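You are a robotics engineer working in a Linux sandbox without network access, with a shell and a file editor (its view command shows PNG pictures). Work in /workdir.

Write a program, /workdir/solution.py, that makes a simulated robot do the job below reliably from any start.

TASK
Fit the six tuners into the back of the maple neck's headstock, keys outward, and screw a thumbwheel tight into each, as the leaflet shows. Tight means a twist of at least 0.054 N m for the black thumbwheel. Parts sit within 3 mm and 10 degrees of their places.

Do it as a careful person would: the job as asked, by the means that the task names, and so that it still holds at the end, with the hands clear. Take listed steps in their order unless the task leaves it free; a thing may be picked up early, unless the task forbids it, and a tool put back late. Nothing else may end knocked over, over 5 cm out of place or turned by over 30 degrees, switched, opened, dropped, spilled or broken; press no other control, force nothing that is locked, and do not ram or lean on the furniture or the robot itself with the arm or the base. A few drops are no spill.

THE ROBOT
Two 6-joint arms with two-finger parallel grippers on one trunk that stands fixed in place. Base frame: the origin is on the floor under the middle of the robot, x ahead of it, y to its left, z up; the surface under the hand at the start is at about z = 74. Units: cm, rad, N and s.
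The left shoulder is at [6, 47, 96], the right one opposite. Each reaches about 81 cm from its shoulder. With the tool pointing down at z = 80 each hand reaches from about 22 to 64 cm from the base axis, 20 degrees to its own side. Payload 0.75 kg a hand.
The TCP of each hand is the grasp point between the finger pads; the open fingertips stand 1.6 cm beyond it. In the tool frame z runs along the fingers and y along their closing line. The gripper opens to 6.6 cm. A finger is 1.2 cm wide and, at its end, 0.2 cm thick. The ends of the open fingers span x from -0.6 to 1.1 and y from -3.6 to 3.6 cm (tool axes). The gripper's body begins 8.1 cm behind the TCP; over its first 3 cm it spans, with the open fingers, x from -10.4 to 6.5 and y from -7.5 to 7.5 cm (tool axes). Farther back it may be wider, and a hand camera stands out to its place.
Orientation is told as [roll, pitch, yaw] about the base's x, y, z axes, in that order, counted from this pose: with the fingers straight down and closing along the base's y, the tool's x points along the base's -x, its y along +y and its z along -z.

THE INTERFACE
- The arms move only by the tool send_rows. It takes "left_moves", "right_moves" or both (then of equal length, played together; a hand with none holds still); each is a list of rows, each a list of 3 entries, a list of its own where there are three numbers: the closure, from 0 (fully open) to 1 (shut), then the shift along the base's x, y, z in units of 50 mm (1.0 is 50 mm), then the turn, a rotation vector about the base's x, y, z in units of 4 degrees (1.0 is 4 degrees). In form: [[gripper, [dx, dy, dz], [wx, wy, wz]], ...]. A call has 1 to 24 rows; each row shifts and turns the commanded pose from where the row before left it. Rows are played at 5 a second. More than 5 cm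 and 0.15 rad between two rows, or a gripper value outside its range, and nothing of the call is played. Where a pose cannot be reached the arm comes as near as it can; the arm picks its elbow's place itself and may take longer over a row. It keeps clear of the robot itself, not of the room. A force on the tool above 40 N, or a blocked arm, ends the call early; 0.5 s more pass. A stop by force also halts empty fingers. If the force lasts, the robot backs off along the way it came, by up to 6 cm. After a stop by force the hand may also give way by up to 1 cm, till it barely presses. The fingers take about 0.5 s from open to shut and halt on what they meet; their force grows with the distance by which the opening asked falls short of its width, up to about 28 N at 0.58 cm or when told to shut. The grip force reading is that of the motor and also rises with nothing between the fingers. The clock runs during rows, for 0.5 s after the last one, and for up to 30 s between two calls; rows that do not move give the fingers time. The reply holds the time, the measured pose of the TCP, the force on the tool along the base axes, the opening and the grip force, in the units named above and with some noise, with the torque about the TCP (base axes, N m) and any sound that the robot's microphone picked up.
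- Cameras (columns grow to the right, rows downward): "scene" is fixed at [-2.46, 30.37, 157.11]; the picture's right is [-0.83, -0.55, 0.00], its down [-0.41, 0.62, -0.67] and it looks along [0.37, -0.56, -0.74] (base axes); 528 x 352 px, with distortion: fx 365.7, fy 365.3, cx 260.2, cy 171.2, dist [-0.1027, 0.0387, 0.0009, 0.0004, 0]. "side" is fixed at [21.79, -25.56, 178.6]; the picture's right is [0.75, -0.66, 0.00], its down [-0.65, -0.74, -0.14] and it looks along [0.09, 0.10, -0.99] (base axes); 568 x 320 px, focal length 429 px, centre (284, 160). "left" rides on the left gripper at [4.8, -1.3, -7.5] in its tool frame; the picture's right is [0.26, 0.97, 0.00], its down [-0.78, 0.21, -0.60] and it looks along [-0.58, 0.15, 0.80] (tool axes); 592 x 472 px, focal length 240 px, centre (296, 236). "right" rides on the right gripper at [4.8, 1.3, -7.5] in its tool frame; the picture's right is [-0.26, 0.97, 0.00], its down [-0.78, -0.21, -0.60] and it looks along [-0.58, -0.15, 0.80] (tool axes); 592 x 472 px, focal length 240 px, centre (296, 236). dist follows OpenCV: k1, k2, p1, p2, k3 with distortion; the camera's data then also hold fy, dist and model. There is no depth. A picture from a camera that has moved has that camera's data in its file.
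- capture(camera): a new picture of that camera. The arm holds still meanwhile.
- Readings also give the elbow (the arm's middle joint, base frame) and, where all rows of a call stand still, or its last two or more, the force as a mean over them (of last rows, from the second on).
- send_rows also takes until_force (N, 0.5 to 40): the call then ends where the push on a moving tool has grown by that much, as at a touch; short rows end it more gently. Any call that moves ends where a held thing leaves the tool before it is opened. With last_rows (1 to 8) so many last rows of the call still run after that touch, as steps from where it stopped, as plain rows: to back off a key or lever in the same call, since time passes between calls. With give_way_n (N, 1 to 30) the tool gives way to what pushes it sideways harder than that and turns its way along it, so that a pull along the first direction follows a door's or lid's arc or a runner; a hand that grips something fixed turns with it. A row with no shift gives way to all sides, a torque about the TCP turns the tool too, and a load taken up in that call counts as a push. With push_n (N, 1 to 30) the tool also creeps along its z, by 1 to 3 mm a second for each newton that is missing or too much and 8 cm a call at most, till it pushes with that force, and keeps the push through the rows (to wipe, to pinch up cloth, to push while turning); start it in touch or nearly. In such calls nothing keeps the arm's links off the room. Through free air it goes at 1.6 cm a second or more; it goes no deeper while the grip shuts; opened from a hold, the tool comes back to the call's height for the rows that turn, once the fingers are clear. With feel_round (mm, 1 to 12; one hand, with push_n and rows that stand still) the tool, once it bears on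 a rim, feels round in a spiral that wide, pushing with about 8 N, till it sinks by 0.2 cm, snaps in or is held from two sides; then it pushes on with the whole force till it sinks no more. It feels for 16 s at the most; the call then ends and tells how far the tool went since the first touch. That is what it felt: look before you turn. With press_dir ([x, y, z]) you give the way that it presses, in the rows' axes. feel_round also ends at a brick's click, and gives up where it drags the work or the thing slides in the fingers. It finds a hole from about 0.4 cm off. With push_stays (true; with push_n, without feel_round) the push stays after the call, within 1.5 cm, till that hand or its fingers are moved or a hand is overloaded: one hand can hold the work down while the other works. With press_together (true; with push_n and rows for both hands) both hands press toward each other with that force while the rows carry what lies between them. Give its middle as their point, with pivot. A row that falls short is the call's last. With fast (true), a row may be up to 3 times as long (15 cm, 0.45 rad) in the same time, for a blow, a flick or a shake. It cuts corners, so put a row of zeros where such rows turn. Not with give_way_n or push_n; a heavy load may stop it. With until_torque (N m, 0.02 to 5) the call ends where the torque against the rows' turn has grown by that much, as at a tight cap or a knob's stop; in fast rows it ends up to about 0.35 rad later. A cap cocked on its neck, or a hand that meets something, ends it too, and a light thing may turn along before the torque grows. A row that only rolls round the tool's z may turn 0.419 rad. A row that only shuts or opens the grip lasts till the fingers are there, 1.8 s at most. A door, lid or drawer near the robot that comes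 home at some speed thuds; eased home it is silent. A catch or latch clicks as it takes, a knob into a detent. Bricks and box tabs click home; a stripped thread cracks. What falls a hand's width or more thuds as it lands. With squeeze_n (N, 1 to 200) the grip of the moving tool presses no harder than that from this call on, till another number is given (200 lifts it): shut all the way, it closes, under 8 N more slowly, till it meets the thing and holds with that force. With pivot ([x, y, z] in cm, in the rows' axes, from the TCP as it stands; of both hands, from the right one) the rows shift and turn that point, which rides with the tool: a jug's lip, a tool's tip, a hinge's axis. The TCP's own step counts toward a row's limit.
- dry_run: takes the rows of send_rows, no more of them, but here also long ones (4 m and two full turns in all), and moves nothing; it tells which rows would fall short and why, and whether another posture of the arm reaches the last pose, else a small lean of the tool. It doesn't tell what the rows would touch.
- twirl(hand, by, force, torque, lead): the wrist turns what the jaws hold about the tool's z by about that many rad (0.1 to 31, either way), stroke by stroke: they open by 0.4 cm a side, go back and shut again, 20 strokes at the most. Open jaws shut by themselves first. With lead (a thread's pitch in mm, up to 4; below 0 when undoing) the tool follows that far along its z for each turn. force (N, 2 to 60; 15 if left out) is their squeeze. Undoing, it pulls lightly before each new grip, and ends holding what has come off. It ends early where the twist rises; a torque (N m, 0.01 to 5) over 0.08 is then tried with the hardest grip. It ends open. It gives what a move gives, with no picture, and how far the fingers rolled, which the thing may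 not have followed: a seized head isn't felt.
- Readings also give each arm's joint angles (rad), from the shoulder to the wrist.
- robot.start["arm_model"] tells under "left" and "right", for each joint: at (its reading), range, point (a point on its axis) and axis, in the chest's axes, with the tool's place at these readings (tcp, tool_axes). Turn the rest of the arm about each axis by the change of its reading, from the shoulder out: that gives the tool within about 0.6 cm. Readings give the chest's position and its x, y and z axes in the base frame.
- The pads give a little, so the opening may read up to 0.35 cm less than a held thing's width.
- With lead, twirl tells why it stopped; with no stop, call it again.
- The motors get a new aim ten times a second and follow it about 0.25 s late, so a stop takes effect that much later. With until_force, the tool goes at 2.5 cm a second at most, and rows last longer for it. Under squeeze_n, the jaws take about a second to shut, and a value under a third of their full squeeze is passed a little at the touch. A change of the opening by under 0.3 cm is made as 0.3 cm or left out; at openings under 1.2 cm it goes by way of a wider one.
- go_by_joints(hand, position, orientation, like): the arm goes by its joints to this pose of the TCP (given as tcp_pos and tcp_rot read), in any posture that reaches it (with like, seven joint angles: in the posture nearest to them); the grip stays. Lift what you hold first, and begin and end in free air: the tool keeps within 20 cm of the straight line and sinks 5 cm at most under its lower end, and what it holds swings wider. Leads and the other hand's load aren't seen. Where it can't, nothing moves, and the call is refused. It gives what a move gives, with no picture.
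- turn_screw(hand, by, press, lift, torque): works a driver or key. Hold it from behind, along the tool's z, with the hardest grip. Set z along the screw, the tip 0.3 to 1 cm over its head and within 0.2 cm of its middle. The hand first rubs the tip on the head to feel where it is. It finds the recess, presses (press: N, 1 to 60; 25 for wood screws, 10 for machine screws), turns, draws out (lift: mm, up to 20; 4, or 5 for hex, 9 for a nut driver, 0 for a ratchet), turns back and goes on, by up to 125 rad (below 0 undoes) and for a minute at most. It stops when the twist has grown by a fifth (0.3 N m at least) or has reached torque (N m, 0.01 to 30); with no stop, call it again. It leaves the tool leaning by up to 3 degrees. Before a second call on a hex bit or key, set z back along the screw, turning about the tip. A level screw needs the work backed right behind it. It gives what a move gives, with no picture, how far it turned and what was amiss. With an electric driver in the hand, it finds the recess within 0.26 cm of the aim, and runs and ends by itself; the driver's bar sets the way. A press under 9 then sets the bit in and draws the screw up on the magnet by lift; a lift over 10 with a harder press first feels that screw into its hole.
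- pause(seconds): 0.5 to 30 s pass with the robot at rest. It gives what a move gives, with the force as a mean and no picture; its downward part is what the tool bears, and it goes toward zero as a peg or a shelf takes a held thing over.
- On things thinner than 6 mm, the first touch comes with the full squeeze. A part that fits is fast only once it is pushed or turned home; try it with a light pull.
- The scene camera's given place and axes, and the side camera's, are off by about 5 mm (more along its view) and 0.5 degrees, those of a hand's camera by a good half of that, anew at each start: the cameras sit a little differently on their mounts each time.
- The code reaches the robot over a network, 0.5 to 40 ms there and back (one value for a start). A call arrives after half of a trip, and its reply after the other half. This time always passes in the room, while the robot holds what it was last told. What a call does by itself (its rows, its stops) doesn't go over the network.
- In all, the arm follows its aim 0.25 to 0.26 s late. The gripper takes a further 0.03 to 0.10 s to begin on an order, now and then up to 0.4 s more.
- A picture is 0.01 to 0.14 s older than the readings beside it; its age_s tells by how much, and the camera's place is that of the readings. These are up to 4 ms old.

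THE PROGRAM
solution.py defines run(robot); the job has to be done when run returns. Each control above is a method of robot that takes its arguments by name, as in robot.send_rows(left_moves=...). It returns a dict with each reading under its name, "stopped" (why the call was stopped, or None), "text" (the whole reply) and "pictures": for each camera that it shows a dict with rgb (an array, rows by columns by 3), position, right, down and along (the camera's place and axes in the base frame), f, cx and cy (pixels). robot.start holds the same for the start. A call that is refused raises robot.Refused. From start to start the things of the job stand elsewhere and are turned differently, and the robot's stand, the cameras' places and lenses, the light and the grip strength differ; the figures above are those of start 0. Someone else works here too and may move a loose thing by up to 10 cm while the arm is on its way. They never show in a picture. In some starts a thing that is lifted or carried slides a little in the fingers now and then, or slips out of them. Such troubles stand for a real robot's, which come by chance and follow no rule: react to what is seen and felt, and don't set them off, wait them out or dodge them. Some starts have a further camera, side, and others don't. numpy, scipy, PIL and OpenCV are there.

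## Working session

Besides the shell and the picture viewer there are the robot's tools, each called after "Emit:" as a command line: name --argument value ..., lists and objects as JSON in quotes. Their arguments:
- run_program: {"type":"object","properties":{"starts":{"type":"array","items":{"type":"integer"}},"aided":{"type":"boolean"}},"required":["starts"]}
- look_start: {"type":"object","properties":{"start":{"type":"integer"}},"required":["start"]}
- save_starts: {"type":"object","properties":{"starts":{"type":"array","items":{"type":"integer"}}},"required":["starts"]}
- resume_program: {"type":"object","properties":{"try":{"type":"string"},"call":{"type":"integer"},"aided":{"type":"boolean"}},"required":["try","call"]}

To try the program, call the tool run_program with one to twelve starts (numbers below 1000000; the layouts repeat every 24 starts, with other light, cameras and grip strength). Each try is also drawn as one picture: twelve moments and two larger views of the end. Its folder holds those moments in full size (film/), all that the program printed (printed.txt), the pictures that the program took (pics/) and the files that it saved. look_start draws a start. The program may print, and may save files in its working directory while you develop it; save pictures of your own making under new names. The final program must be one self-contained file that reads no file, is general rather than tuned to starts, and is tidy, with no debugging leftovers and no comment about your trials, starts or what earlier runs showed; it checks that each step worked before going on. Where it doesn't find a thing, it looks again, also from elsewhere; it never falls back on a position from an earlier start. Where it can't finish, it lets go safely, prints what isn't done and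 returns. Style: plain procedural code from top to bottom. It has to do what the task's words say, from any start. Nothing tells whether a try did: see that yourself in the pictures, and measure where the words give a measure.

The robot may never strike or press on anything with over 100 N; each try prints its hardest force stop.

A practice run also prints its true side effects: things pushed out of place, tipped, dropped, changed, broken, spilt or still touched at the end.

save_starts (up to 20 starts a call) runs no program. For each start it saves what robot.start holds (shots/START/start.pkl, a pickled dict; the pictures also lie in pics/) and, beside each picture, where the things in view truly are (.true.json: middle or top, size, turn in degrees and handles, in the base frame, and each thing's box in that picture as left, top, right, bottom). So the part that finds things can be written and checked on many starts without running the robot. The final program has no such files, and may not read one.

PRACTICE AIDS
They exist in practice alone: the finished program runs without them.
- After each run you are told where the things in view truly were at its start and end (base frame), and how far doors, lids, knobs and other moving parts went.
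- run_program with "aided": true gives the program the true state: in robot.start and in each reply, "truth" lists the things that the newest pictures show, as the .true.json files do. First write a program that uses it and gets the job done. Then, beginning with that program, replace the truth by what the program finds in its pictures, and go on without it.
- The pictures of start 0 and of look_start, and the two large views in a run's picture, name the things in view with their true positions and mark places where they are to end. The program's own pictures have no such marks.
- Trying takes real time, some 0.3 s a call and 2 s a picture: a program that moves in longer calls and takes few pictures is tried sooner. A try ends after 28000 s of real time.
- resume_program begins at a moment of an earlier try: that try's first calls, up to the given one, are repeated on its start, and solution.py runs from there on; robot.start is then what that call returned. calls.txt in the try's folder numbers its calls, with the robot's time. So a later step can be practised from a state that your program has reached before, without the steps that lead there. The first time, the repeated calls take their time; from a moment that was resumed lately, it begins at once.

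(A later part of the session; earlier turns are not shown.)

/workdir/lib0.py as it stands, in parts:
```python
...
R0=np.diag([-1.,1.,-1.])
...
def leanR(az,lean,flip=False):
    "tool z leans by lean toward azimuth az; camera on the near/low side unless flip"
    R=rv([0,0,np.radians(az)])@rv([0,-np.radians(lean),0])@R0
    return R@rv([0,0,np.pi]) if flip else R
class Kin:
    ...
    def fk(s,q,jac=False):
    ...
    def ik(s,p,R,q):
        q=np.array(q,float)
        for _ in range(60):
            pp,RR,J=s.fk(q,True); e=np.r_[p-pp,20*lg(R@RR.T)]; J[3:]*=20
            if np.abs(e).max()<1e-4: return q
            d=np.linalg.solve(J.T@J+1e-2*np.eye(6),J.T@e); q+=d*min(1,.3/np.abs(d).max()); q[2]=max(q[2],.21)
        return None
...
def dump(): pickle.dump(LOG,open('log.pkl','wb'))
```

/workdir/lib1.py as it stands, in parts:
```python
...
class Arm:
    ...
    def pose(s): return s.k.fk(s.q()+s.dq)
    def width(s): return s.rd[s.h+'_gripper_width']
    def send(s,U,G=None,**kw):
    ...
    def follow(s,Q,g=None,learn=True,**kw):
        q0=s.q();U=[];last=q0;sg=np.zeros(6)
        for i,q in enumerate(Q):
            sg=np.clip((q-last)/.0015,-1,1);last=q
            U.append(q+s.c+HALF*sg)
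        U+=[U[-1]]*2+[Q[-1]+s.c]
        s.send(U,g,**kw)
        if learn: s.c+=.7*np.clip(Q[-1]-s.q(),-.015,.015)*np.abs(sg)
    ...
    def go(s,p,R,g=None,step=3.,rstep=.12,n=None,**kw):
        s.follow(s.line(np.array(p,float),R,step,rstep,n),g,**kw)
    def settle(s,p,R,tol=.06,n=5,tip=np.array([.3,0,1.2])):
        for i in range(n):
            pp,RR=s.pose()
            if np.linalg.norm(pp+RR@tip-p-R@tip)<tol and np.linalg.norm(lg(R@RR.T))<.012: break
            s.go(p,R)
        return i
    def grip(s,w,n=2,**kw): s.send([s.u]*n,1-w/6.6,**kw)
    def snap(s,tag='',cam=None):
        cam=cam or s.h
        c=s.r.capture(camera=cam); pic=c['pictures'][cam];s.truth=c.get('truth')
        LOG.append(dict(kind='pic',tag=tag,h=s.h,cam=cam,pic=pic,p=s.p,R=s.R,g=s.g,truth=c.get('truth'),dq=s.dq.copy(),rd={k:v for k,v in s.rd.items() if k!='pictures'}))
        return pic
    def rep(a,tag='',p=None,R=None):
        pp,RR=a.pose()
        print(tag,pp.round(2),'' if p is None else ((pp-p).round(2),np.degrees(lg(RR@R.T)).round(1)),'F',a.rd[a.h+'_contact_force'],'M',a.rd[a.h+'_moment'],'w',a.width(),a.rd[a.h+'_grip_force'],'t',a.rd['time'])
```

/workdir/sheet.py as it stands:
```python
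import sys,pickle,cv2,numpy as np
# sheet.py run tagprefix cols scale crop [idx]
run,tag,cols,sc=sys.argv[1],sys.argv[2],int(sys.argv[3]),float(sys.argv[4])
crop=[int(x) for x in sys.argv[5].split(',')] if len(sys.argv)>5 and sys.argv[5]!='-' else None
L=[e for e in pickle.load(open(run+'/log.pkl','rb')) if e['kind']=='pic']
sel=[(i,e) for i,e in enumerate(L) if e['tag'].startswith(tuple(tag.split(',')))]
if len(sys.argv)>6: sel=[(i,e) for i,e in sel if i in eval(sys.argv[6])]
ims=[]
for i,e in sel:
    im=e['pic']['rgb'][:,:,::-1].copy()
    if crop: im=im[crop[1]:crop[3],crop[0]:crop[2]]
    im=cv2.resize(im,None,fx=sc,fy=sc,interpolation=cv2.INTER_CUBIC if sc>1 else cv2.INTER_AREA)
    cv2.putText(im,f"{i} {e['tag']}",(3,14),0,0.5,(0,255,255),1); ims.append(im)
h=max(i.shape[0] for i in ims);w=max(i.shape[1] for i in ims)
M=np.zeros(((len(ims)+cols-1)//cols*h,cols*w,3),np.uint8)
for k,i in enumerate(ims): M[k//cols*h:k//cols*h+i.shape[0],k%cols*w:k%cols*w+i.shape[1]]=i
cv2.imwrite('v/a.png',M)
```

View /workdir/v/a.png

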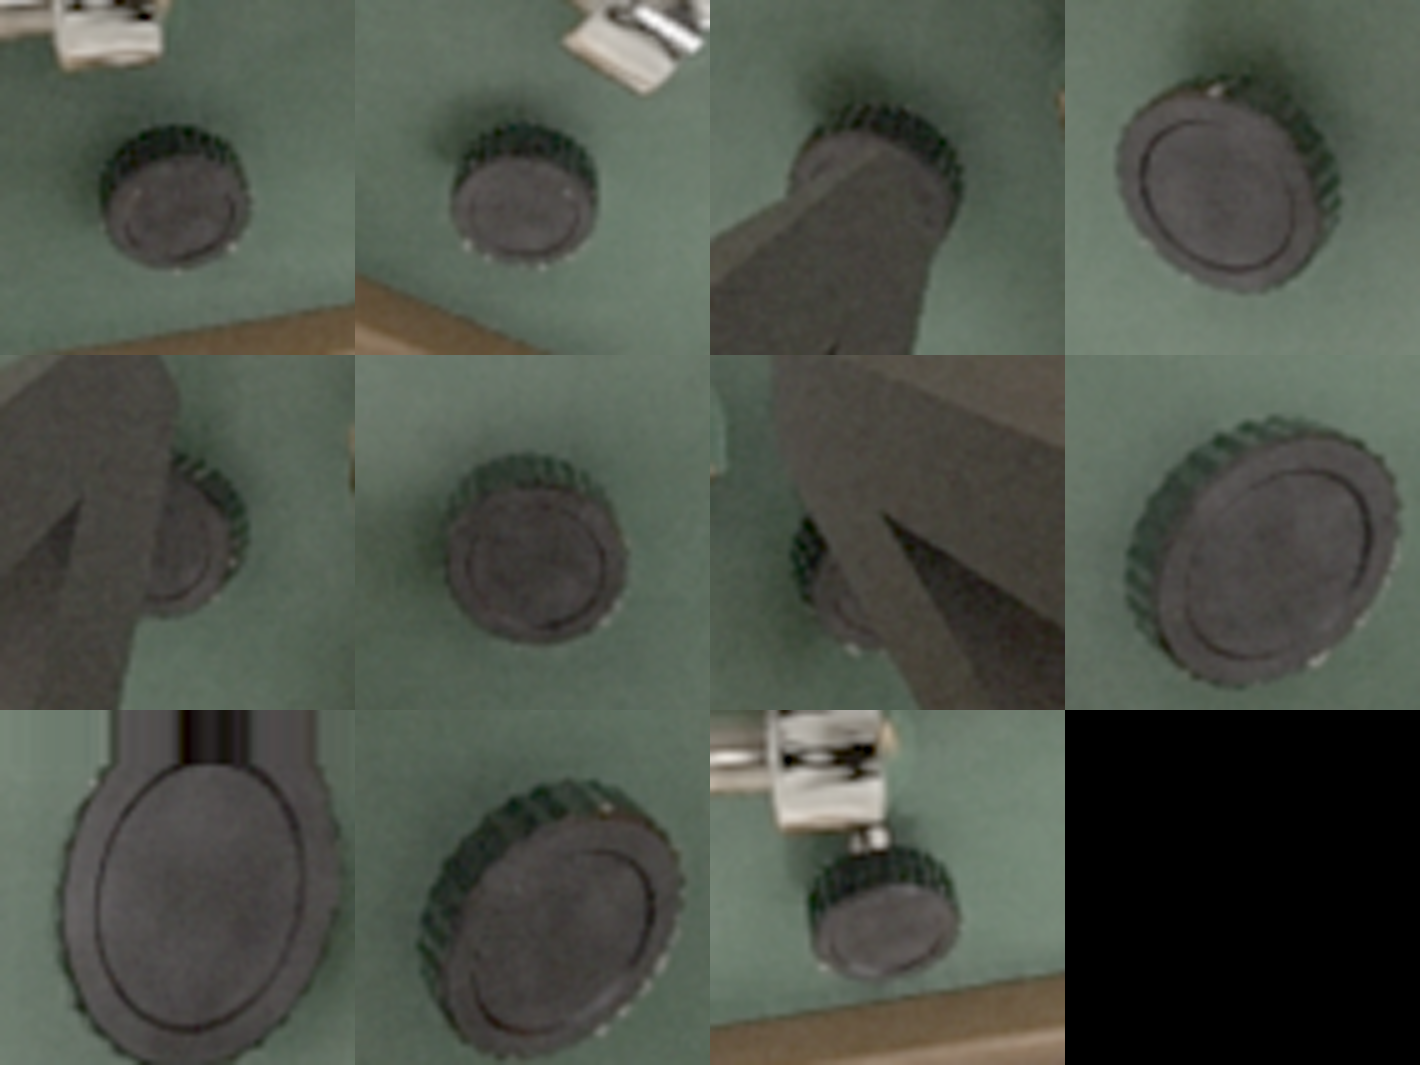

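```bash
cd /workdir && sed -i 's/^CAL8=.*/CAL8=dict(dq=np.array([.009,.003,-.006,-.005,-.005,-.014]),rot=np.array([.002,.001,-.004]),off=np.array([-.005,-.169,.291]))/' mod0.py && cat >> lib1.py <<'EOF'
    def sync(s,p,R):
        q=s.k.ik(np.array(p,float),R,s.q());s.u=q-s.dq+s.c;s.p,s.R=s.k.fk(s.u)
        s.rd=s.r.go_by_joints(hand=s.h,position=list(s.p),orientation=list(Rot.from_matrix(s.R@R0).as_euler('xyz')))
def extra(rd): return [l for l in rd['text'].split('\n') if not l.startswith(('left','right','chest','time'))]
def show(a,tag,name,near):
    a.snap(tag);t=min([t for t in a.truth if name in t['name']],key=lambda t:np.linalg.norm(np.array(t['centre'])-near),default=None)
    a.rep(tag);print('     ',t and (t['centre'],t['yaw'],t['tilt']))
    return t
EOF
tail -3 runs/008_start8/calls.txt | cut -c1-200; cat > e7.py <<'EOF'
def run(robot):
    A=Arm(robot,'right');A.dq=np.array([.009,.003,-.006,-.005,-.005,-.014])
    try:
        R=leanR(0,0);tip=np.array([.3,0,1.62])
        o=np.array([41.8,-19.8,74.7]);p=o-R@tip
        A.sync(p+[0,0,10],R);A.rep('sync',p+[0,0,10],R)
        A.go(p+[0,0,2],R,g=1-3.6/6.6);A.settle(p+[0,0,2],R);show(A,'above','black',o)
        A.go(p,R,step=.5);A.settle(p,R,.1);A.rep('at',p,R);show(A,'at','black',o)
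        A.grip(0,4);show(A,'shut','black',o)
        A.go(p+[0,0,9],R,step=2);show(A,'lift','black',p+[0,0,9])
        hole=np.array([52.03,-13.75,80.0]);p=hole+[0,0,.7]-R@tip
        A.go(p+[0,0,1],R);A.settle(p+[0,0,.5],R);A.rep('over',p+[0,0,.5],R);show(A,'over','black',hole)
        for z in(0,-.3,-.6,-.9):
            A.go(p+[0,0,z],R,step=.2);A.rep('z',p+[0,0,z],R);show(A,'in%.1f'%z,'black',hole)
        for k in range(6):
            A.rd=robot.twirl(hand='right',by=3.14,force=10,torque=.06,lead=1.);print(extra(A.rd),A.rd['stopped'],{k:v for k,v in A.rd.items() if not k.startswith(('left','right','chest','time','text','truth','pic'))});show(A,'tw','black',hole)
    finally: dump()
EOF
cat lib0.py lib1.py e7.py > solution.py
```

```text
82 90.8 s capture
83 92.9 s send_rows
84 92.9 s capture
```

Emit:
resume_program --try "008_start8" --call 84 --aided true

```text
start 8: the program ran to its end; ended at 291 s after 43 calls; force stops 0; side effects: none; picture: runs/009_start8/film.png
truly, at the start (base frame, cm): treble side tuner middle [36.4, -0.9, 76.6], turned -72.0 degrees; treble side tuner middle [38.1, -6.1, 76.6], turned -72.0 degrees; treble side tuner middle [39.9, -11.3, 76.6], turned -72.0 degrees; bass side tuner middle [29.4, -3.2, 76.6], turned -72.0 degrees; bass side tuner middle [31.1, -8.4, 76.6], turned -72.0 degrees; bass side tuner middle [36.7, -21.2, 75.3], turned -7.0 degrees; black thumbwheel middle [41.8, -19.8, 74.8], turned -151.0 degrees; black thumbwheel middle [39.2, -50.2, 74.8], turned 156.0 degrees; black thumbwheel middle [31.9, -54.2, 74.8], turned 135.0 degrees; black thumbwheel middle [27.1, -21.9, 74.8], turned 170.0 degrees; black thumbwheel middle [35.9, -44.1, 74.8], turned -82.0 degrees; black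 thumbwheel middle [37.9, -57.1, 74.8], turned 130.0 degrees; tuner block middle [34.7, -7.4, 75.6], turned -72.0 degrees; red tape gun middle [40.7, 14.4, 76.9], turned 2.0 degrees; maple guitar neck middle [49.3, -34.2, 77.6], turned -90.0 degrees; thumbwheel block middle [33.3, -32.0, 74.8], turned -90.0 degrees
truly, at the end (base frame, cm): treble side tuner middle [53.6, -13.6, 78.0], turned -91.0 degrees; treble side tuner middle [53.7, -9.6, 78.0], turned -91.0 degrees; treble side tuner middle [39.8, -11.3, 76.6], turned -72.0 degrees; bass side tuner middle [29.4, -3.2, 76.6], turned -72.0 degrees; bass side tuner middle [31.1, -8.4, 76.6], turned -72.0 degrees; bass side tuner middle [36.7, -21.2, 75.3], turned -7.0 degrees; black thumbwheel middle [52.1, -14.0, 80.3], turned 144.0 degrees; black thumbwheel middle [39.2, -50.2, 74.8], turned 156.0 degrees; black thumbwheel middle [31.9, -54.2, 74.8], turned 135.0 degrees; black thumbwheel middle [27.1, -21.9, 74.8], turned 170.0 degrees; black thumbwheel middle [35.9, -44.1, 74.8], turned -82.0 degrees; black thumbwheel middle [37.9, -57.1, 74.8], turned 130.0 degrees; tuner leaflet middle [66.9, -23.5, 87.3], turned -88.0 degrees; tuner block middle [34.7, -7.5, 75.6], turned -72.0 degrees; maple guitar neck middle [49.3, -34.2, 77.6], turned -90.0 degrees; thumbwheel block middle [33.3, -32.0, 74.8], turned -90.0 degrees
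truly, parts that move: brown carton right bottom flap turns from 90 (shut) to 0 (open) degrees: -0 at the start, -0 to -0 on the way, -0 at the end; brown carton back bottom flap turns from 90 (shut) to 0 (open) degrees: 0 at the start, 0 to 0 on the way, 0 at the end
3, 5.2, 1.5] M [-0.06, 0.14, 0.04] w 1.75 32.4 t 125.4
      ([52.1, -14.0, 80.3], -152.0, 0)
z [ 52.39 -13.7   81.79] (array([0.06, 0.05, 0.37]), array([ 0.2, -0.3,  0.3])) F [-8.4, -4.7, -0.1] M [0.17, -0.33, 0.01] w 1.75 33.4 t 127.0
in-0.9 [ 52.39 -13.7   81.79]  F [-8.4, -4.7, -0.1] M [0.17, -0.33, 0.01] w 1.75 33.4 t 127.0
      ([52.1, -14.0, 80.3], -151.0, 0)
['fingers rolled: 1.082', 'strokes: 2', 'stopped: the twist at the wrist rose to the torque asked for'] the twist at the wrist rose to the torque asked for {'stopped': 'the twist at the wrist rose to the torque asked for', 'fingers rolled': 1.082, 'strokes': 2}
tw [ 52.15 -13.85  81.75]  F [14.4, 9.0, 0.3] M [-0.24, 0.3, 0.0] w 2.9 0.1 t 146.4
      ([52.2, -14.0, 80.3], 146.0, 0)
['fingers rolled: 0.052', 'strokes: 3', 'stopped: the arm has no room for the strokes'] the arm has no room for the strokes {'stopped': 'the arm has no room for the strokes', 'fingers rolled': 0.052, 'strokes': 3}
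tw [ 52.07 -14.02  81.46]  F [-8.2, -3.9, 0.8] M [0.15, -0.31, 0.03] w 1.82 8.1 t 176.2
      ([52.3, -14.1, 80.3], 146.0, 5)
['fingers rolled: 0.052', 'strokes: 3', 'stopped: the arm has no room for the strokes'] the arm has no room for the strokes {'stopped': 'the arm has no room for the strokes', 'fingers rolled': 0.052, 'strokes': 3}
tw [ 52.22 -14.02  81.6 ]  F [-8.0, -4.3, -0.4] M [0.06, -0.28, 0.06] w 1.82 8.8 t 208.2
      ([52.3, -14.1, 80.4], 146.0, 7)
['fingers rolled: 0.052', 'strokes: 3', 'stopped: the arm has no room for the strokes'] the arm has no room for the strokes {'stopped': 'the arm has no room for the strokes', 'fingers rolled': 0.052, 'strokes': 3}
tw [ 52.29 -14.1   81.72]  F [-9.6, -4.5, -0.3] M [0.15, -0.29, 0.02] w 1.85 9.2 t 238.8
      ([52.4, -14.2, 80.4], 145.0, 9)
['fingers rolled: 0.052', 'strokes: 3', 'stopped: the arm has no room for the strokes'] the arm has no room for the strokes {'stopped': 'the arm has no room for the strokes', 'fingers rolled': 0.052, 'strokes': 3}
tw [ 52.26 -14.05  81.6 ]  F [9.5, 7.3, 1.6] M [-0.19, 0.12, 0.02] w 1.82 7.9 t 261.3
      ([52.3, -14.1, 80.4], 145.0, 8)
['fingers rolled: 0.017', 'strokes: 3', 'stopped: the twist at the wrist rose to the torque asked for'] the twist at the wrist rose to the torque asked for {'stopped': 'the twist at the wrist rose to the torque asked for', 'fingers rolled': 0.017, 'strokes': 3}
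tw [ 52.27 -14.1   81.67]  F [10.3, 7.8, 1.2] M [-0.14, 0.25, 0.08] w 2.9 0.0 t 290.9
      ([52.1, -14.0, 80.3], 144.0, 0)
```

```bash
cd /workdir && cut -c1-200 runs/009_start8/printed.txt | head -28; python sheet.py runs/009_start8 above,at,shut,lift,over,in,tw 6 1.5 200,120,400,280
```

```text
sync [ 42.24 -19.64  85.33] (array([ 0.14,  0.16, -0.99]), array([-0.5,  0.3,  0.3])) F [12.2, 9.7, -5.5] M [0.16, -0.38, 0.0] w 3.22 0.0 t 94.5
above [ 42.05 -19.8   78.28]  F [4.5, 4.5, -1.9] M [0.06, -0.06, 0.0] w 3.6 0.0 t 103.2
      ([41.8, -19.8, 74.8], -151.0, 0)
at [ 42.09 -19.75  76.37] (array([-0.01,  0.05,  0.05]), array([ 0.1,  0.1, -0.3])) F [-4.2, -3.3, -0.2] M [0.21, -0.19, -0.03] w 3.6 0.2 t 107.8
at [ 42.09 -19.75  76.37]  F [-4.2, -3.3, -0.2] M [0.21, -0.19, -0.03] w 3.6 0.2 t 107.8
      ([41.8, -19.8, 74.8], -151.0, 0)
shut [ 42.11 -19.73  76.39]  F [-3.1, -0.5, 0.6] M [0.13, -0.1, -0.02] w 1.75 33.1 t 109.3
      ([41.8, -19.9, 74.9], -152.0, 0)
lift [ 42.07 -19.74  85.5 ]  F [1.2, 0.5, -1.6] M [0.16, -0.12, -0.04] w 1.75 32.8 t 111.5
      ([41.8, -19.9, 84.0], -151.0, 0)
over [ 52.41 -13.67  82.87] (array([0.08, 0.08, 0.05]), array([ 0.2, -0.1,  0.3])) F [11.8, 7.3, 0.8] M [-0.18, 0.38, 0.03] w 1.75 32.9 t 120.5
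over [ 52.41 -13.67  82.87]  F [11.8, 7.3, 0.8] M [-0.18, 0.38, 0.03] w 1.75 32.9 t 120.5
      ([52.1, -13.9, 81.4], -151.0, 0)
z [ 52.23 -13.75  82.28] (array([-0.1 ,  0.  , -0.04]), array([ 0.1,  0.1, -0.2])) F [-12.7, -9.4, -2.3] M [0.3, -0.33, -0.01] w 1.75 33.2 t 122.3
in0.0 [ 52.23 -13.75  82.28]  F [-12.7, -9.4, -2.3] M [0.3, -0.33, -0.01] w 1.75 33.2 t 122.3
      ([52.0, -14.0, 80.8], -152.0, 0)
z [ 52.32 -13.7   82.  ] (array([-0.01,  0.05, -0.02]), array([ 0. , -0. ,  0.3])) F [2.3, 0.5, -2.0] M [0.25, -0.26, 0.0] w 1.75 32.8 t 123.8
in-0.3 [ 52.32 -13.7   82.  ]  F [2.3, 0.5, -2.0] M [0.25, -0.26, 0.0] w 1.75 32.8 t 123.8
      ([52.1, -14.0, 80.5], -151.0, 0)
z [ 52.34 -13.74  81.8 ] (array([0.01, 0.01, 0.08]), array([-0.1,  0. , -0.1])) F [6.3, 5.2, 1.5] M [-0.06, 0.14, 0.04] w 1.75 32.4 t 125.4
in-0.6 [ 52.34 -13.74  81.8 ]  F [6.3, 5.2, 1.5] M [-0.06, 0.14, 0.04] w 1.75 32.4 t 125.4
      ([52.1, -14.0, 80.3], -152.0, 0)
z [ 52.39 -13.7   81.79] (array([0.06, 0.05, 0.37]), array([ 0.2, -0.3,  0.3])) F [-8.4, -4.7, -0.1] M [0.17, -0.33, 0.01] w 1.75 33.4 t 127.0
in-0.9 [ 52.39 -13.7   81.79]  F [-8.4, -4.7, -0.1] M [0.17, -0.33, 0.01] w 1.75 33.4 t 127.0
      ([52.1, -14.0, 80.3], -151.0, 0)
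['fingers rolled: 1.082', 'strokes: 2', 'stopped: the twist at the wrist rose to the torque asked for'] the twist at the wrist rose to the torque asked for {'stopped': 'the twist at the wrist rose to 
tw [ 52.15 -13.85  81.75]  F [14.4, 9.0, 0.3] M [-0.24, 0.3, 0.0] w 2.9 0.1 t 146.4
      ([52.2, -14.0, 80.3], 146.0, 0)
```

View /workdir/v/a.png

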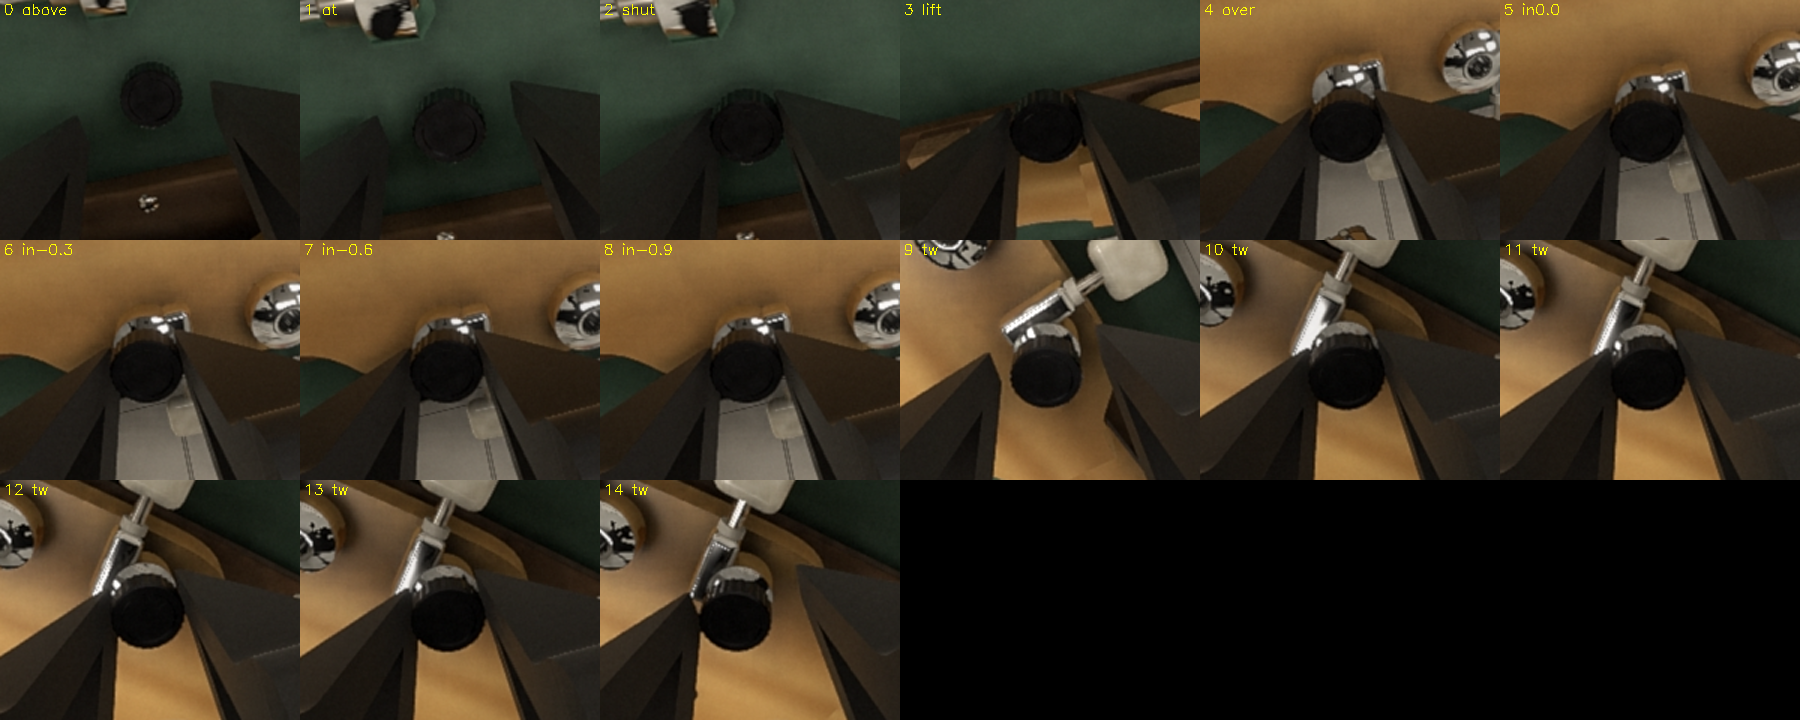

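```bash
cd /workdir && grep -n twirl runs/009_start8/calls.txt | head -2; sed -n 28,32p runs/009_start8/calls.txt; cat >> lib1.py <<'EOF'
def resume(A,run,k):
    "practice only: take over the commanded pose of an earlier try"
    L=[e for e in pickle.load(open('/workdir/runs/'+run+'/log.pkl','rb')) if e['kind']=='go' and e['h']==A.h and e['rd']['time']<=A.rd['time']+1e-6]
    A.p,A.R,A.g=L[-1]['p'],L[-1]['R'],L[-1]['g'];A.u=A.k.ik(A.p,A.R,A.q())
EOF
python - <<'EOF'
import pickle
L=[e for e in pickle.load(open('/workdir/runs/009_start8/log.pkl','rb')) if e['kind']=='go']
for e in L[-4:]: print(e['p'].tolist(),e['R'].tolist(),e['g'],e['rd']['time'])
EOF
```

```text
116:116 146.4 s twirl
118:118 176.2 s twirl
28 36.2 s capture
29 38.0 s send_rows
30 38.0 s capture
31 39.7 s send_rows
32 39.7 s capture
[52.76695619743765, -13.924672435220138, 83.97178168761391] [[-0.9995663880662753, 0.02441590051115438, 0.01645902944801085], [0.024714281130153587, 0.9995293109969362, 0.01817582917530763], [-0.016007503126996614, 0.01857472099977953, -0.9996993245888586]] 1.0 122.3
[52.82344268365328, -13.891354652712707, 83.70303729242667] [[-0.9996204959839122, 0.02158525469815033, 0.01711551309465129], [0.021898805113671517, 0.9995917967174409, 0.018348903776292252], [-0.016712460724580228, 0.018716749579298614, -0.9996851389021022]] 1.0 123.8
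[52.823544976170815, -13.902240048748794, 83.4142249612875] [[-0.9995511797621515, 0.024802416281274026, 0.016801166111350394], [0.025102397235625434, 0.999524874816928, 0.01788558847869781], [-0.016349577643341644, 0.01829931061037158, -0.9996988679307732]] 1.0 125.4
[52.82491887513547, -13.904069658772404, 83.0559517142582] [[-0.9995757035650792, 0.02330624550168881, 0.017470883291709573], [0.023627417949781144, 0.9995513448229576, 0.01840799238491707], [-0.0170340236997572, 0.018812973800859157, -0.9996779051541373]] 1.0 127.0
```

```bash
cd /workdir && python - <<'EOF'
s=open('lib1.py').read()
s=s[:s.index('def resume(')]+'''def resume(A):
    A.p,A.R,A.g=np.array(RES[A.h][0]),np.array(RES[A.h][1]),RES[A.h][2];A.u=A.k.ik(A.p,A.R,A.q())
'''
open('lib1.py','w').write(s)
EOF
cat > mk.py <<'EOF'
import sys,pickle
# mk.py exp [run call]
s=open('lib0.py').read()+open('lib1.py').read()
if len(sys.argv)>2:
    run='runs/'+sys.argv[2];t=[float(l.split()[1]) for l in open(run+'/calls.txt') if l.split()[0]==sys.argv[3]][0]
    RES={e['h']:(e['p'].tolist(),e['R'].tolist(),float(e['g'])) for e in pickle.load(open(run+'/log.pkl','rb')) if e['kind']=='go' and e['rd']['time']<=t+.01}
    s+='RES=%r\n'%RES
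open('solution.py','w').write(s+open(sys.argv[1]).read())
EOF
cat > e8.py <<'EOF'
def run(robot):
    A=Arm(robot,'right');A.dq=np.array([.009,.003,-.006,-.005,-.005,-.014]);resume(A)
    try:
        tip=np.array([.3,0,1.62]);pp,RR=A.pose();c=pp+RR@tip;print(c)
        def P(a,dz=0): R=leanR(a,0);return c+[0,0,dz]-R@tip,R
        def arc(a0,a1,dz=0,**kw):
            q=A.q()+A.dq;Q=[]
            for a in np.linspace(a0,a1,int(abs(a1-a0)/8)+2)[1:]:
                q=A.k.ik(*P(a,dz),q);Q.append(q-A.dq)
            A.follow(Q,learn=False,**kw)
        def info(tag):
            A.snap(tag);t=min([t for t in A.truth if 'black' in t['name']],key=lambda t:np.linalg.norm(np.array(t['centre'])-c))
            u=min([t for t in A.truth if 'treble' in t['name']],key=lambda t:np.linalg.norm(np.array(t['centre'])-c))
            pp,RR=A.pose()
            print(tag,(pp+RR@tip-c).round(2),'lag',((A.q()-A.u)*1e3).round(),'Mz',A.rd['right_moment'][2],A.width(),'|',t['centre'],t['yaw'],t['tilt'],u['centre'],u['yaw'],u['tilt'])
        info('s')
        arc(0,-30,-.1);info('a');arc(-30,-60,-.1);info('a')
        for k in range(5):
            A.grip(2.9,2);arc(-60,60);info('back');A.grip(0,5,squeeze_n=8);info('shut')
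            for a in(60,20,-20): arc(a,a-40,-.1);info('t')
    finally: dump()
EOF
python mk.py e8.py 009_start8 115
```

```text
(no output)
```

Emit:
resume_program --try "009_start8" --call 115 --aided true

```text
start 8: the program ran to its end; ended at 218 s after 60 calls; force stops 0; side effects: neck tuner0 is still touched; neck wheel0 is still touched; picture: runs/010_start8/film.png
truly, at the start (base frame, cm): treble side tuner middle [36.4, -0.9, 76.6], turned -72.0 degrees; treble side tuner middle [38.1, -6.1, 76.6], turned -72.0 degrees; treble side tuner middle [39.9, -11.3, 76.6], turned -72.0 degrees; bass side tuner middle [29.4, -3.2, 76.6], turned -72.0 degrees; bass side tuner middle [31.1, -8.4, 76.6], turned -72.0 degrees; bass side tuner middle [36.7, -21.2, 75.3], turned -7.0 degrees; black thumbwheel middle [41.8, -19.8, 74.8], turned -151.0 degrees; black thumbwheel middle [39.2, -50.2, 74.8], turned 156.0 degrees; black thumbwheel middle [31.9, -54.2, 74.8], turned 135.0 degrees; black thumbwheel middle [27.1, -21.9, 74.8], turned 170.0 degrees; black thumbwheel middle [35.9, -44.1, 74.8], turned -82.0 degrees; black thumbwheel middle [37.9, -57.1, 74.8], turned 130.0 degrees; tuner block middle [34.7, -7.4, 75.6], turned -72.0 degrees; red tape gun middle [40.7, 14.4, 76.9], turned 2.0 degrees; maple guitar neck middle [49.3, -34.2, 77.6], turned -90.0 degrees; thumbwheel block middle [33.3, -32.0, 74.8], turned -90.0 degrees
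truly, at the end (base frame, cm): treble side tuner middle [52.3, -14.8, 78.4], turned 177.0 degrees; treble side tuner middle [53.3, -8.9, 78.1], turned -91.0 degrees; treble side tuner middle [39.8, -11.3, 76.6], turned -72.0 degrees; bass side tuner middle [29.4, -3.2, 76.6], turned -72.0 degrees; bass side tuner middle [31.1, -8.4, 76.6], turned -72.0 degrees; bass side tuner middle [36.7, -21.2, 75.3], turned -7.0 degrees; black thumbwheel middle [51.5, -13.3, 80.6], turned 50.0 degrees; black thumbwheel middle [39.2, -50.2, 74.8], turned 156.0 degrees; black thumbwheel middle [31.9, -54.2, 74.8], turned 135.0 degrees; black thumbwheel middle [27.1, -21.9, 74.8], turned 170.0 degrees; black thumbwheel middle [35.9, -44.1, 74.8], turned -82.0 degrees; black thumbwheel middle [37.9, -57.1, 74.8], turned 130.0 degrees; tuner block middle [34.7, -7.5, 75.6], turned -72.0 degrees; tuner leaflet middle [66.9, -23.5, 87.3], turned -88.0 degrees; maple guitar neck middle [49.2, -33.5, 77.6], turned -90.0 degrees; thumbwheel block middle [33.3, -32.0, 74.8], turned -90.0 degrees
 -13.4, 78.4] -90.0 8
t [-0.6   0.13 -0.58] lag [  22.   28.    0.  -31.   21. -398.] Mz 0.04 1.89 | [51.6, -13.5, 81.1] 117.0 8 [53.2, -14.3, 79.1] -130.0 8
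t [-0.76  0.31 -0.59] lag [  16.   31.   -7.   -6.   25. -410.] Mz 0.04 1.85 | [51.6, -13.5, 81.2] 74.0 5 [52.3, -15.1, 79.1] -172.0 5
t [-1.08  0.59 -0.45] lag [  13.   14.   23.   18.    1. -421.] Mz 0.02 1.85 | [51.2, -13.4, 81.3] 37.0 12 [51.2, -15.2, 79.3] 150.0 12
back [-0.8   0.21 -0.53] lag [  26.   18.   21.  -36.   10. -390.] Mz -0.04 2.97 | [51.7, -13.5, 80.7] 159.0 11 [53.5, -13.2, 78.7] -89.0 11
shut [-0.5   0.34 -0.53] lag [  27.   19.   19.  -41.   -2. -392.] Mz -0.03 1.99 | [51.5, -13.5, 80.6] 158.0 11 [53.3, -13.2, 78.7] -91.0 11
t [-0.58  0.4  -0.11] lag [  23.   18.    3.  -24.   17. -401.] Mz -0.05 1.93 | [51.5, -13.5, 81.0] 116.0 9 [53.2, -14.4, 79.1] -134.0 9
t [-0.75  0.37 -0.37] lag [  16.   24.    1.   -4.   20. -408.] Mz -0.05 1.82 | [51.5, -13.6, 80.8] 75.0 11 [52.4, -15.1, 78.8] -176.0 11
t [-0.71  0.59 -0.55] lag [  11.   24.    7.   14.    3. -420.] Mz 0.02 1.78 | [51.5, -13.5, 80.6] 37.0 11 [51.4, -15.2, 78.5] 147.0 11
back [-0.68  0.43 -0.98] lag [  27.   27.   19.  -33.   -4. -396.] Mz 0.05 2.94 | [51.9, -13.3, 80.5] 161.0 9 [53.6, -13.1, 78.4] -90.0 9
shut [-0.47  0.31 -0.86] lag [  25.   25.   18.  -38.   -6. -395.] Mz -0.03 1.96 | [51.5, -13.4, 80.5] 156.0 10 [53.4, -13.2, 78.6] -95.0 10
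t [-0.63  0.27 -0.41] lag [  21.   22.    6.  -23.   15. -396.] Mz -0.03 1.85 | [51.6, -13.5, 81.1] 113.0 5 [53.1, -14.2, 79.0] -137.0 5
t [-0.89  0.53 -0.32] lag [  19.   26.   -5.   -1.   26. -412.] Mz -0.02 1.82 | [51.4, -13.4, 81.1] 74.0 9 [52.3, -14.9, 79.1] -176.0 9
t [-0.93  0.82 -0.32] lag [  16.   18.   10.   15.    4. -420.] Mz 0.07 1.82 | [51.2, -13.2, 81.1] 35.0 13 [51.2, -14.9, 79.1] 145.0 13
back [-0.78  0.24 -0.87] lag [  27.   23.   22.  -37.    3. -391.] Mz -0.1 2.97 | [51.7, -13.1, 80.5] 140.0 11 [53.6, -13.4, 78.6] -110.0 11
shut [-0.51  0.23 -0.85] lag [  26.   24.   20.  -41.   -4. -391.] Mz -0.05 1.96 | [51.5, -13.1, 80.5] 141.0 11 [53.4, -13.3, 78.6] -108.0 11
t [-0.85  0.52 -0.29] lag [  24.   24.   -2.  -14.   25. -404.] Mz 0.06 1.93 | [51.6, -13.0, 81.1] 101.0 9 [52.9, -14.2, 79.1] -148.0 9
t [-1.11  0.67 -0.8 ] lag [  21.   27.   10.    4.   10. -412.] Mz 0.0 1.85 | [51.5, -13.3, 80.7] 61.0 11 [52.1, -14.8, 78.6] 171.0 11
t [-1.56  1.28 -0.96] lag [  24.   23.   22.   29.   -6. -420.] Mz 0.02 1.54 | [51.5, -13.3, 80.6] 50.0 10 [52.3, -14.8, 78.4] 177.0 10
```

```bash
cd /workdir && cut -c1-200 runs/010_start8/printed.txt | head -12; python sheet.py runs/010_start8 s,a,b,t 7 1.2 200,120,400,280
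```

```text
[ 52.085 -13.71   80.153]
s [0. 0. 0.] lag [-0. 19.  8.  0.  1. -5.] Mz 0.0 1.75 | [52.1, -14.0, 80.3] -151.0 0 [53.6, -13.5, 78.0] -90.0 0
a [0.03 0.04 0.  ] lag [ 1. 14.  6. -0.  3.  1.] Mz -0.01 1.75 | [52.1, -14.0, 80.3] 178.0 0 [53.6, -13.6, 78.0] -93.0 0
a [ 0.05  0.04 -0.02] lag [-1. 19. -2.  2. 10. -3.] Mz 0.01 1.75 | [52.1, -14.0, 80.3] 148.0 0 [53.6, -13.6, 78.0] -92.0 0
back [ 0.08 -0.14 -0.59] lag [-3. 28.  2. -0.  1. -2.] Mz 0.02 2.94 | [52.1, -14.0, 80.3] 154.0 0 [53.6, -13.5, 78.0] -87.0 0
shut [-0.01 -0.01 -0.61] lag [-0. 29.  1.  1.  1. -1.] Mz 0.02 2.06 | [52.2, -13.9, 80.4] 147.0 4 [53.6, -13.6, 78.1] -93.0 4
t [-0.7   0.04 -0.56] lag [ 5. 28. -2.  7. 30. -8.] Mz 0.12 1.99 | [52.3, -13.7, 80.5] 143.0 9 [53.6, -13.7, 78.2] -95.0 9
!! stopped in row 6 (right hand): the held thing left the tool; the commanded pose is now the measured one ['stopped in row 6 (right hand): the held thing left the tool; the commanded pose is now the 
t [-1.36  0.68 -0.67] lag [  18.   27.    5.   17.   28. -123.] Mz -0.05 1.23 | [52.3, -13.7, 80.5] 142.0 10 [53.6, -13.7, 78.2] -93.0 10
!! stopped in row 4 (right hand): the held thing left the tool; the commanded pose is now the measured one ['stopped in row 4 (right hand): the held thing left the tool; the commanded pose is now the 
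t [-1.38  0.96 -0.74] lag [  19.   25.   12.   25.    9. -422.] Mz -0.05 0.0 | [52.5, -14.1, 80.5] 124.0 9 [53.5, -13.5, 78.1] -87.0 9
back [-0.73 -0.07 -1.49] lag [  22.   33.   25.  -38.   -2. -390.] Mz -0.09 2.94 | [51.9, -13.8, 80.3] 157.0 3 [53.4, -13.4, 78.1] -89.0 3
```

View /workdir/v/a.png

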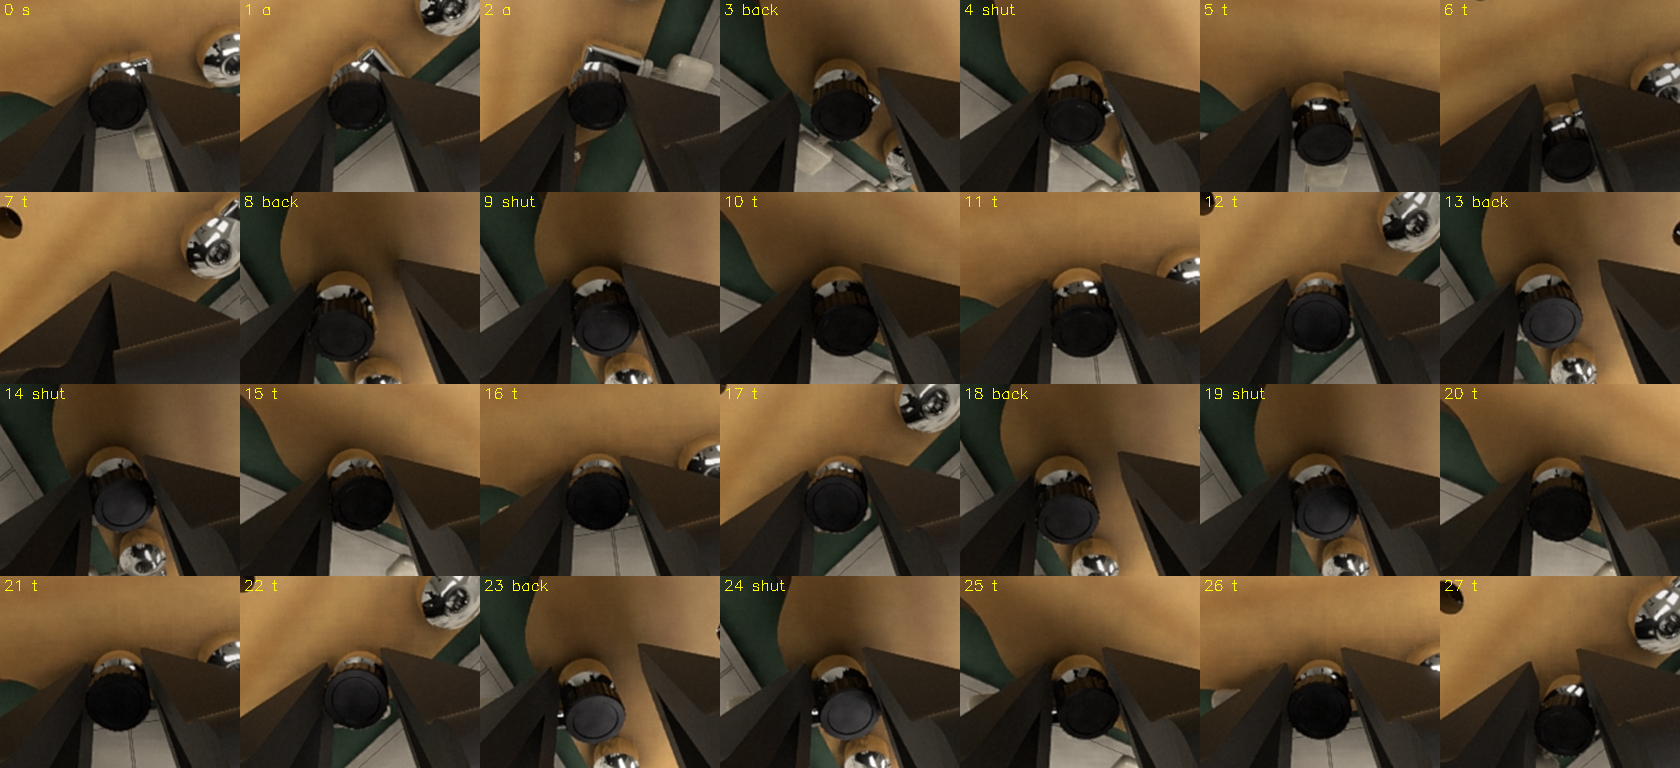

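```bash
cd /workdir && python - <<'EOF'
s=open('e8.py').read()
s=s[:s.index("        arc(0,-30")]+'''        for a in range(0,-135,-9): arc(a,a-9,-.0);info('t')
        for a in range(-135,-30,15): arc(a,a+15,-.0);info('b')
    finally: dump()
'''
s=s.replace("A.follow(Q,learn=False,**kw)","A.send([q+off for q in Q]+[Q[-1]+off])").replace("print(c)","print(c);off=A.u-A.q()")
open('e9.py','w').write(s)
EOF
python mk.py e9.py 009_start8 115
```

```text
(no output)
```

Emit:
resume_program --try "009_start8" --call 115 --aided true

```text
start 8: the program ran to its end; ended at 152 s after 45 calls; force stops 0; side effects: neck wheel0 is still touched; picture: runs/011_start8/film.png
truly, at the start (base frame, cm): treble side tuner middle [36.4, -0.9, 76.6], turned -72.0 degrees; treble side tuner middle [38.1, -6.1, 76.6], turned -72.0 degrees; treble side tuner middle [39.9, -11.3, 76.6], turned -72.0 degrees; bass side tuner middle [29.4, -3.2, 76.6], turned -72.0 degrees; bass side tuner middle [31.1, -8.4, 76.6], turned -72.0 degrees; bass side tuner middle [36.7, -21.2, 75.3], turned -7.0 degrees; black thumbwheel middle [41.8, -19.8, 74.8], turned -151.0 degrees; black thumbwheel middle [39.2, -50.2, 74.8], turned 156.0 degrees; black thumbwheel middle [31.9, -54.2, 74.8], turned 135.0 degrees; black thumbwheel middle [27.1, -21.9, 74.8], turned 170.0 degrees; black thumbwheel middle [35.9, -44.1, 74.8], turned -82.0 degrees; black thumbwheel middle [37.9, -57.1, 74.8], turned 130.0 degrees; tuner block middle [34.7, -7.4, 75.6], turned -72.0 degrees; red tape gun middle [40.7, 14.4, 76.9], turned 2.0 degrees; maple guitar neck middle [49.3, -34.2, 77.6], turned -90.0 degrees; thumbwheel block middle [33.3, -32.0, 74.8], turned -90.0 degrees
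truly, at the end (base frame, cm): treble side tuner middle [53.6, -13.4, 78.3], turned -86.0 degrees; treble side tuner middle [53.7, -9.6, 78.0], turned -91.0 degrees; treble side tuner middle [39.8, -11.3, 76.6], turned -72.0 degrees; bass side tuner middle [29.4, -3.2, 76.6], turned -72.0 degrees; bass side tuner middle [31.1, -8.4, 76.6], turned -72.0 degrees; bass side tuner middle [36.7, -21.2, 75.3], turned -7.0 degrees; black thumbwheel middle [52.2, -14.0, 80.5], turned 178.0 degrees; black thumbwheel middle [39.2, -50.2, 74.8], turned 156.0 degrees; black thumbwheel middle [31.9, -54.2, 74.8], turned 135.0 degrees; black thumbwheel middle [27.1, -21.9, 74.8], turned 170.0 degrees; black thumbwheel middle [35.9, -44.1, 74.8], turned -82.0 degrees; black thumbwheel middle [37.9, -57.1, 74.8], turned 130.0 degrees; tuner leaflet middle [66.9, -23.5, 87.3], turned -88.0 degrees; tuner block middle [34.7, -7.5, 75.6], turned -72.0 degrees; maple guitar neck middle [49.3, -34.2, 77.6], turned -90.0 degrees; thumbwheel block middle [33.3, -32.0, 74.8], turned -90.0 degrees
.6, 78.3] -92.0 0
t [0.08 0.06 0.24] lag [ 0. 20. -3. -0. 10. -2.] Mz 0.04 1.75 | [52.2, -14.0, 80.5] -179.0 0 [53.6, -13.6, 78.3] -92.0 0
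t [0.1  0.08 0.21] lag [ 1. 22. -7. -2. 12. -3.] Mz 0.04 1.75 | [52.2, -13.9, 80.5] 172.0 0 [53.6, -13.6, 78.3] -92.0 0
t [0.12 0.08 0.19] lag [  0.  26. -14.  -1.  18.  -3.] Mz 0.05 1.75 | [52.2, -13.9, 80.5] 163.0 0 [53.7, -13.5, 78.2] -92.0 0
t [ 0.1   0.08 -0.03] lag [ 0. 27. -8. -0. 10. -4.] Mz 0.04 1.75 | [52.2, -14.0, 80.3] 154.0 0 [53.6, -13.6, 78.0] -92.0 0
t [ 0.1   0.09 -0.03] lag [ 1. 27. -8. -1. 10. -3.] Mz 0.03 1.75 | [52.2, -14.0, 80.3] 145.0 0 [53.7, -13.6, 78.0] -92.0 0
t [ 0.12  0.08 -0.03] lag [  1.  30. -14.  -3.  15.  -3.] Mz 0.06 1.75 | [52.2, -14.0, 80.3] 136.0 0 [53.7, -13.5, 78.0] -92.0 0
t [ 0.12  0.07 -0.01] lag [  0.  28. -10.  -1.  12.  -4.] Mz 0.06 1.75 | [52.2, -14.0, 80.3] 127.0 0 [53.7, -13.5, 78.0] -92.0 0
t [ 0.12  0.07 -0.01] lag [ -0.  28. -11.  -0.  13.  -6.] Mz 0.04 1.75 | [52.2, -14.0, 80.3] 118.0 0 [53.6, -13.5, 78.0] -92.0 0
t [ 0.11  0.07 -0.01] lag [  1.  30. -14.  -2.  16.  -6.] Mz 0.04 1.75 | [52.2, -14.0, 80.3] 109.0 0 [53.7, -13.5, 78.0] -92.0 0
t [ 0.11  0.06 -0.02] lag [  0.  28. -10.  -1.  12.  -7.] Mz 0.06 1.75 | [52.2, -14.0, 80.3] 100.0 0 [53.7, -13.5, 78.0] -92.0 0
t [ 0.13  0.05 -0.02] lag [  0.  29. -11.  -2.  13.  -2.] Mz 0.02 1.75 | [52.2, -14.0, 80.3] 91.0 0 [53.7, -13.5, 78.0] -92.0 0
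t [ 0.14  0.06 -0.03] lag [ -0.  30. -13.  -1.  14.  -3.] Mz 0.0 1.75 | [52.2, -14.0, 80.2] 82.0 0 [53.7, -13.5, 78.0] -92.0 0
t [ 0.15  0.05 -0.03] lag [-0. 28. -9. -1. 10. -2.] Mz 0.06 1.75 | [52.2, -14.0, 80.2] 73.0 0 [53.7, -13.5, 78.0] -92.0 0
b [ 0.13  0.06 -0.02] lag [ 1. 26. -6. -3.  8.  5.] Mz 0.0 1.75 | [52.2, -14.0, 80.2] 88.0 0 [53.6, -13.5, 78.0] -92.0 0
b [0.08 0.05 0.04] lag [ 1. 22. -2. -2.  7. -0.] Mz -0.02 1.75 | [52.2, -14.0, 80.3] 103.0 0 [53.6, -13.4, 78.1] -87.0 0
b [0.1  0.01 0.1 ] lag [ 0. 21. -0. -3.  6.  1.] Mz -0.03 1.75 | [52.2, -14.0, 80.4] 118.0 0 [53.6, -13.4, 78.2] -86.0 0
b [0.07 0.   0.13] lag [ 0. 17.  5. -2.  3.  9.] Mz -0.06 1.75 | [52.2, -14.0, 80.4] 133.0 0 [53.6, -13.5, 78.2] -86.0 0
b [0.09 0.02 0.19] lag [ 0. 19.  1. -2.  7.  5.] Mz -0.02 1.75 | [52.2, -14.0, 80.5] 148.0 0 [53.6, -13.4, 78.2] -86.0 0
b [0.07 0.01 0.22] lag [ 0. 15.  8. -2.  1.  4.] Mz -0.04 1.75 | [52.2, -14.0, 80.5] 163.0 0 [53.6, -13.4, 78.3] -86.0 0
b [0.06 0.03 0.26] lag [ 0. 22. -8. -2. 16.  4.] Mz -0.02 1.75 | [52.2, -14.0, 80.5] 178.0 0 [53.6, -13.4, 78.3] -86.0 0
```

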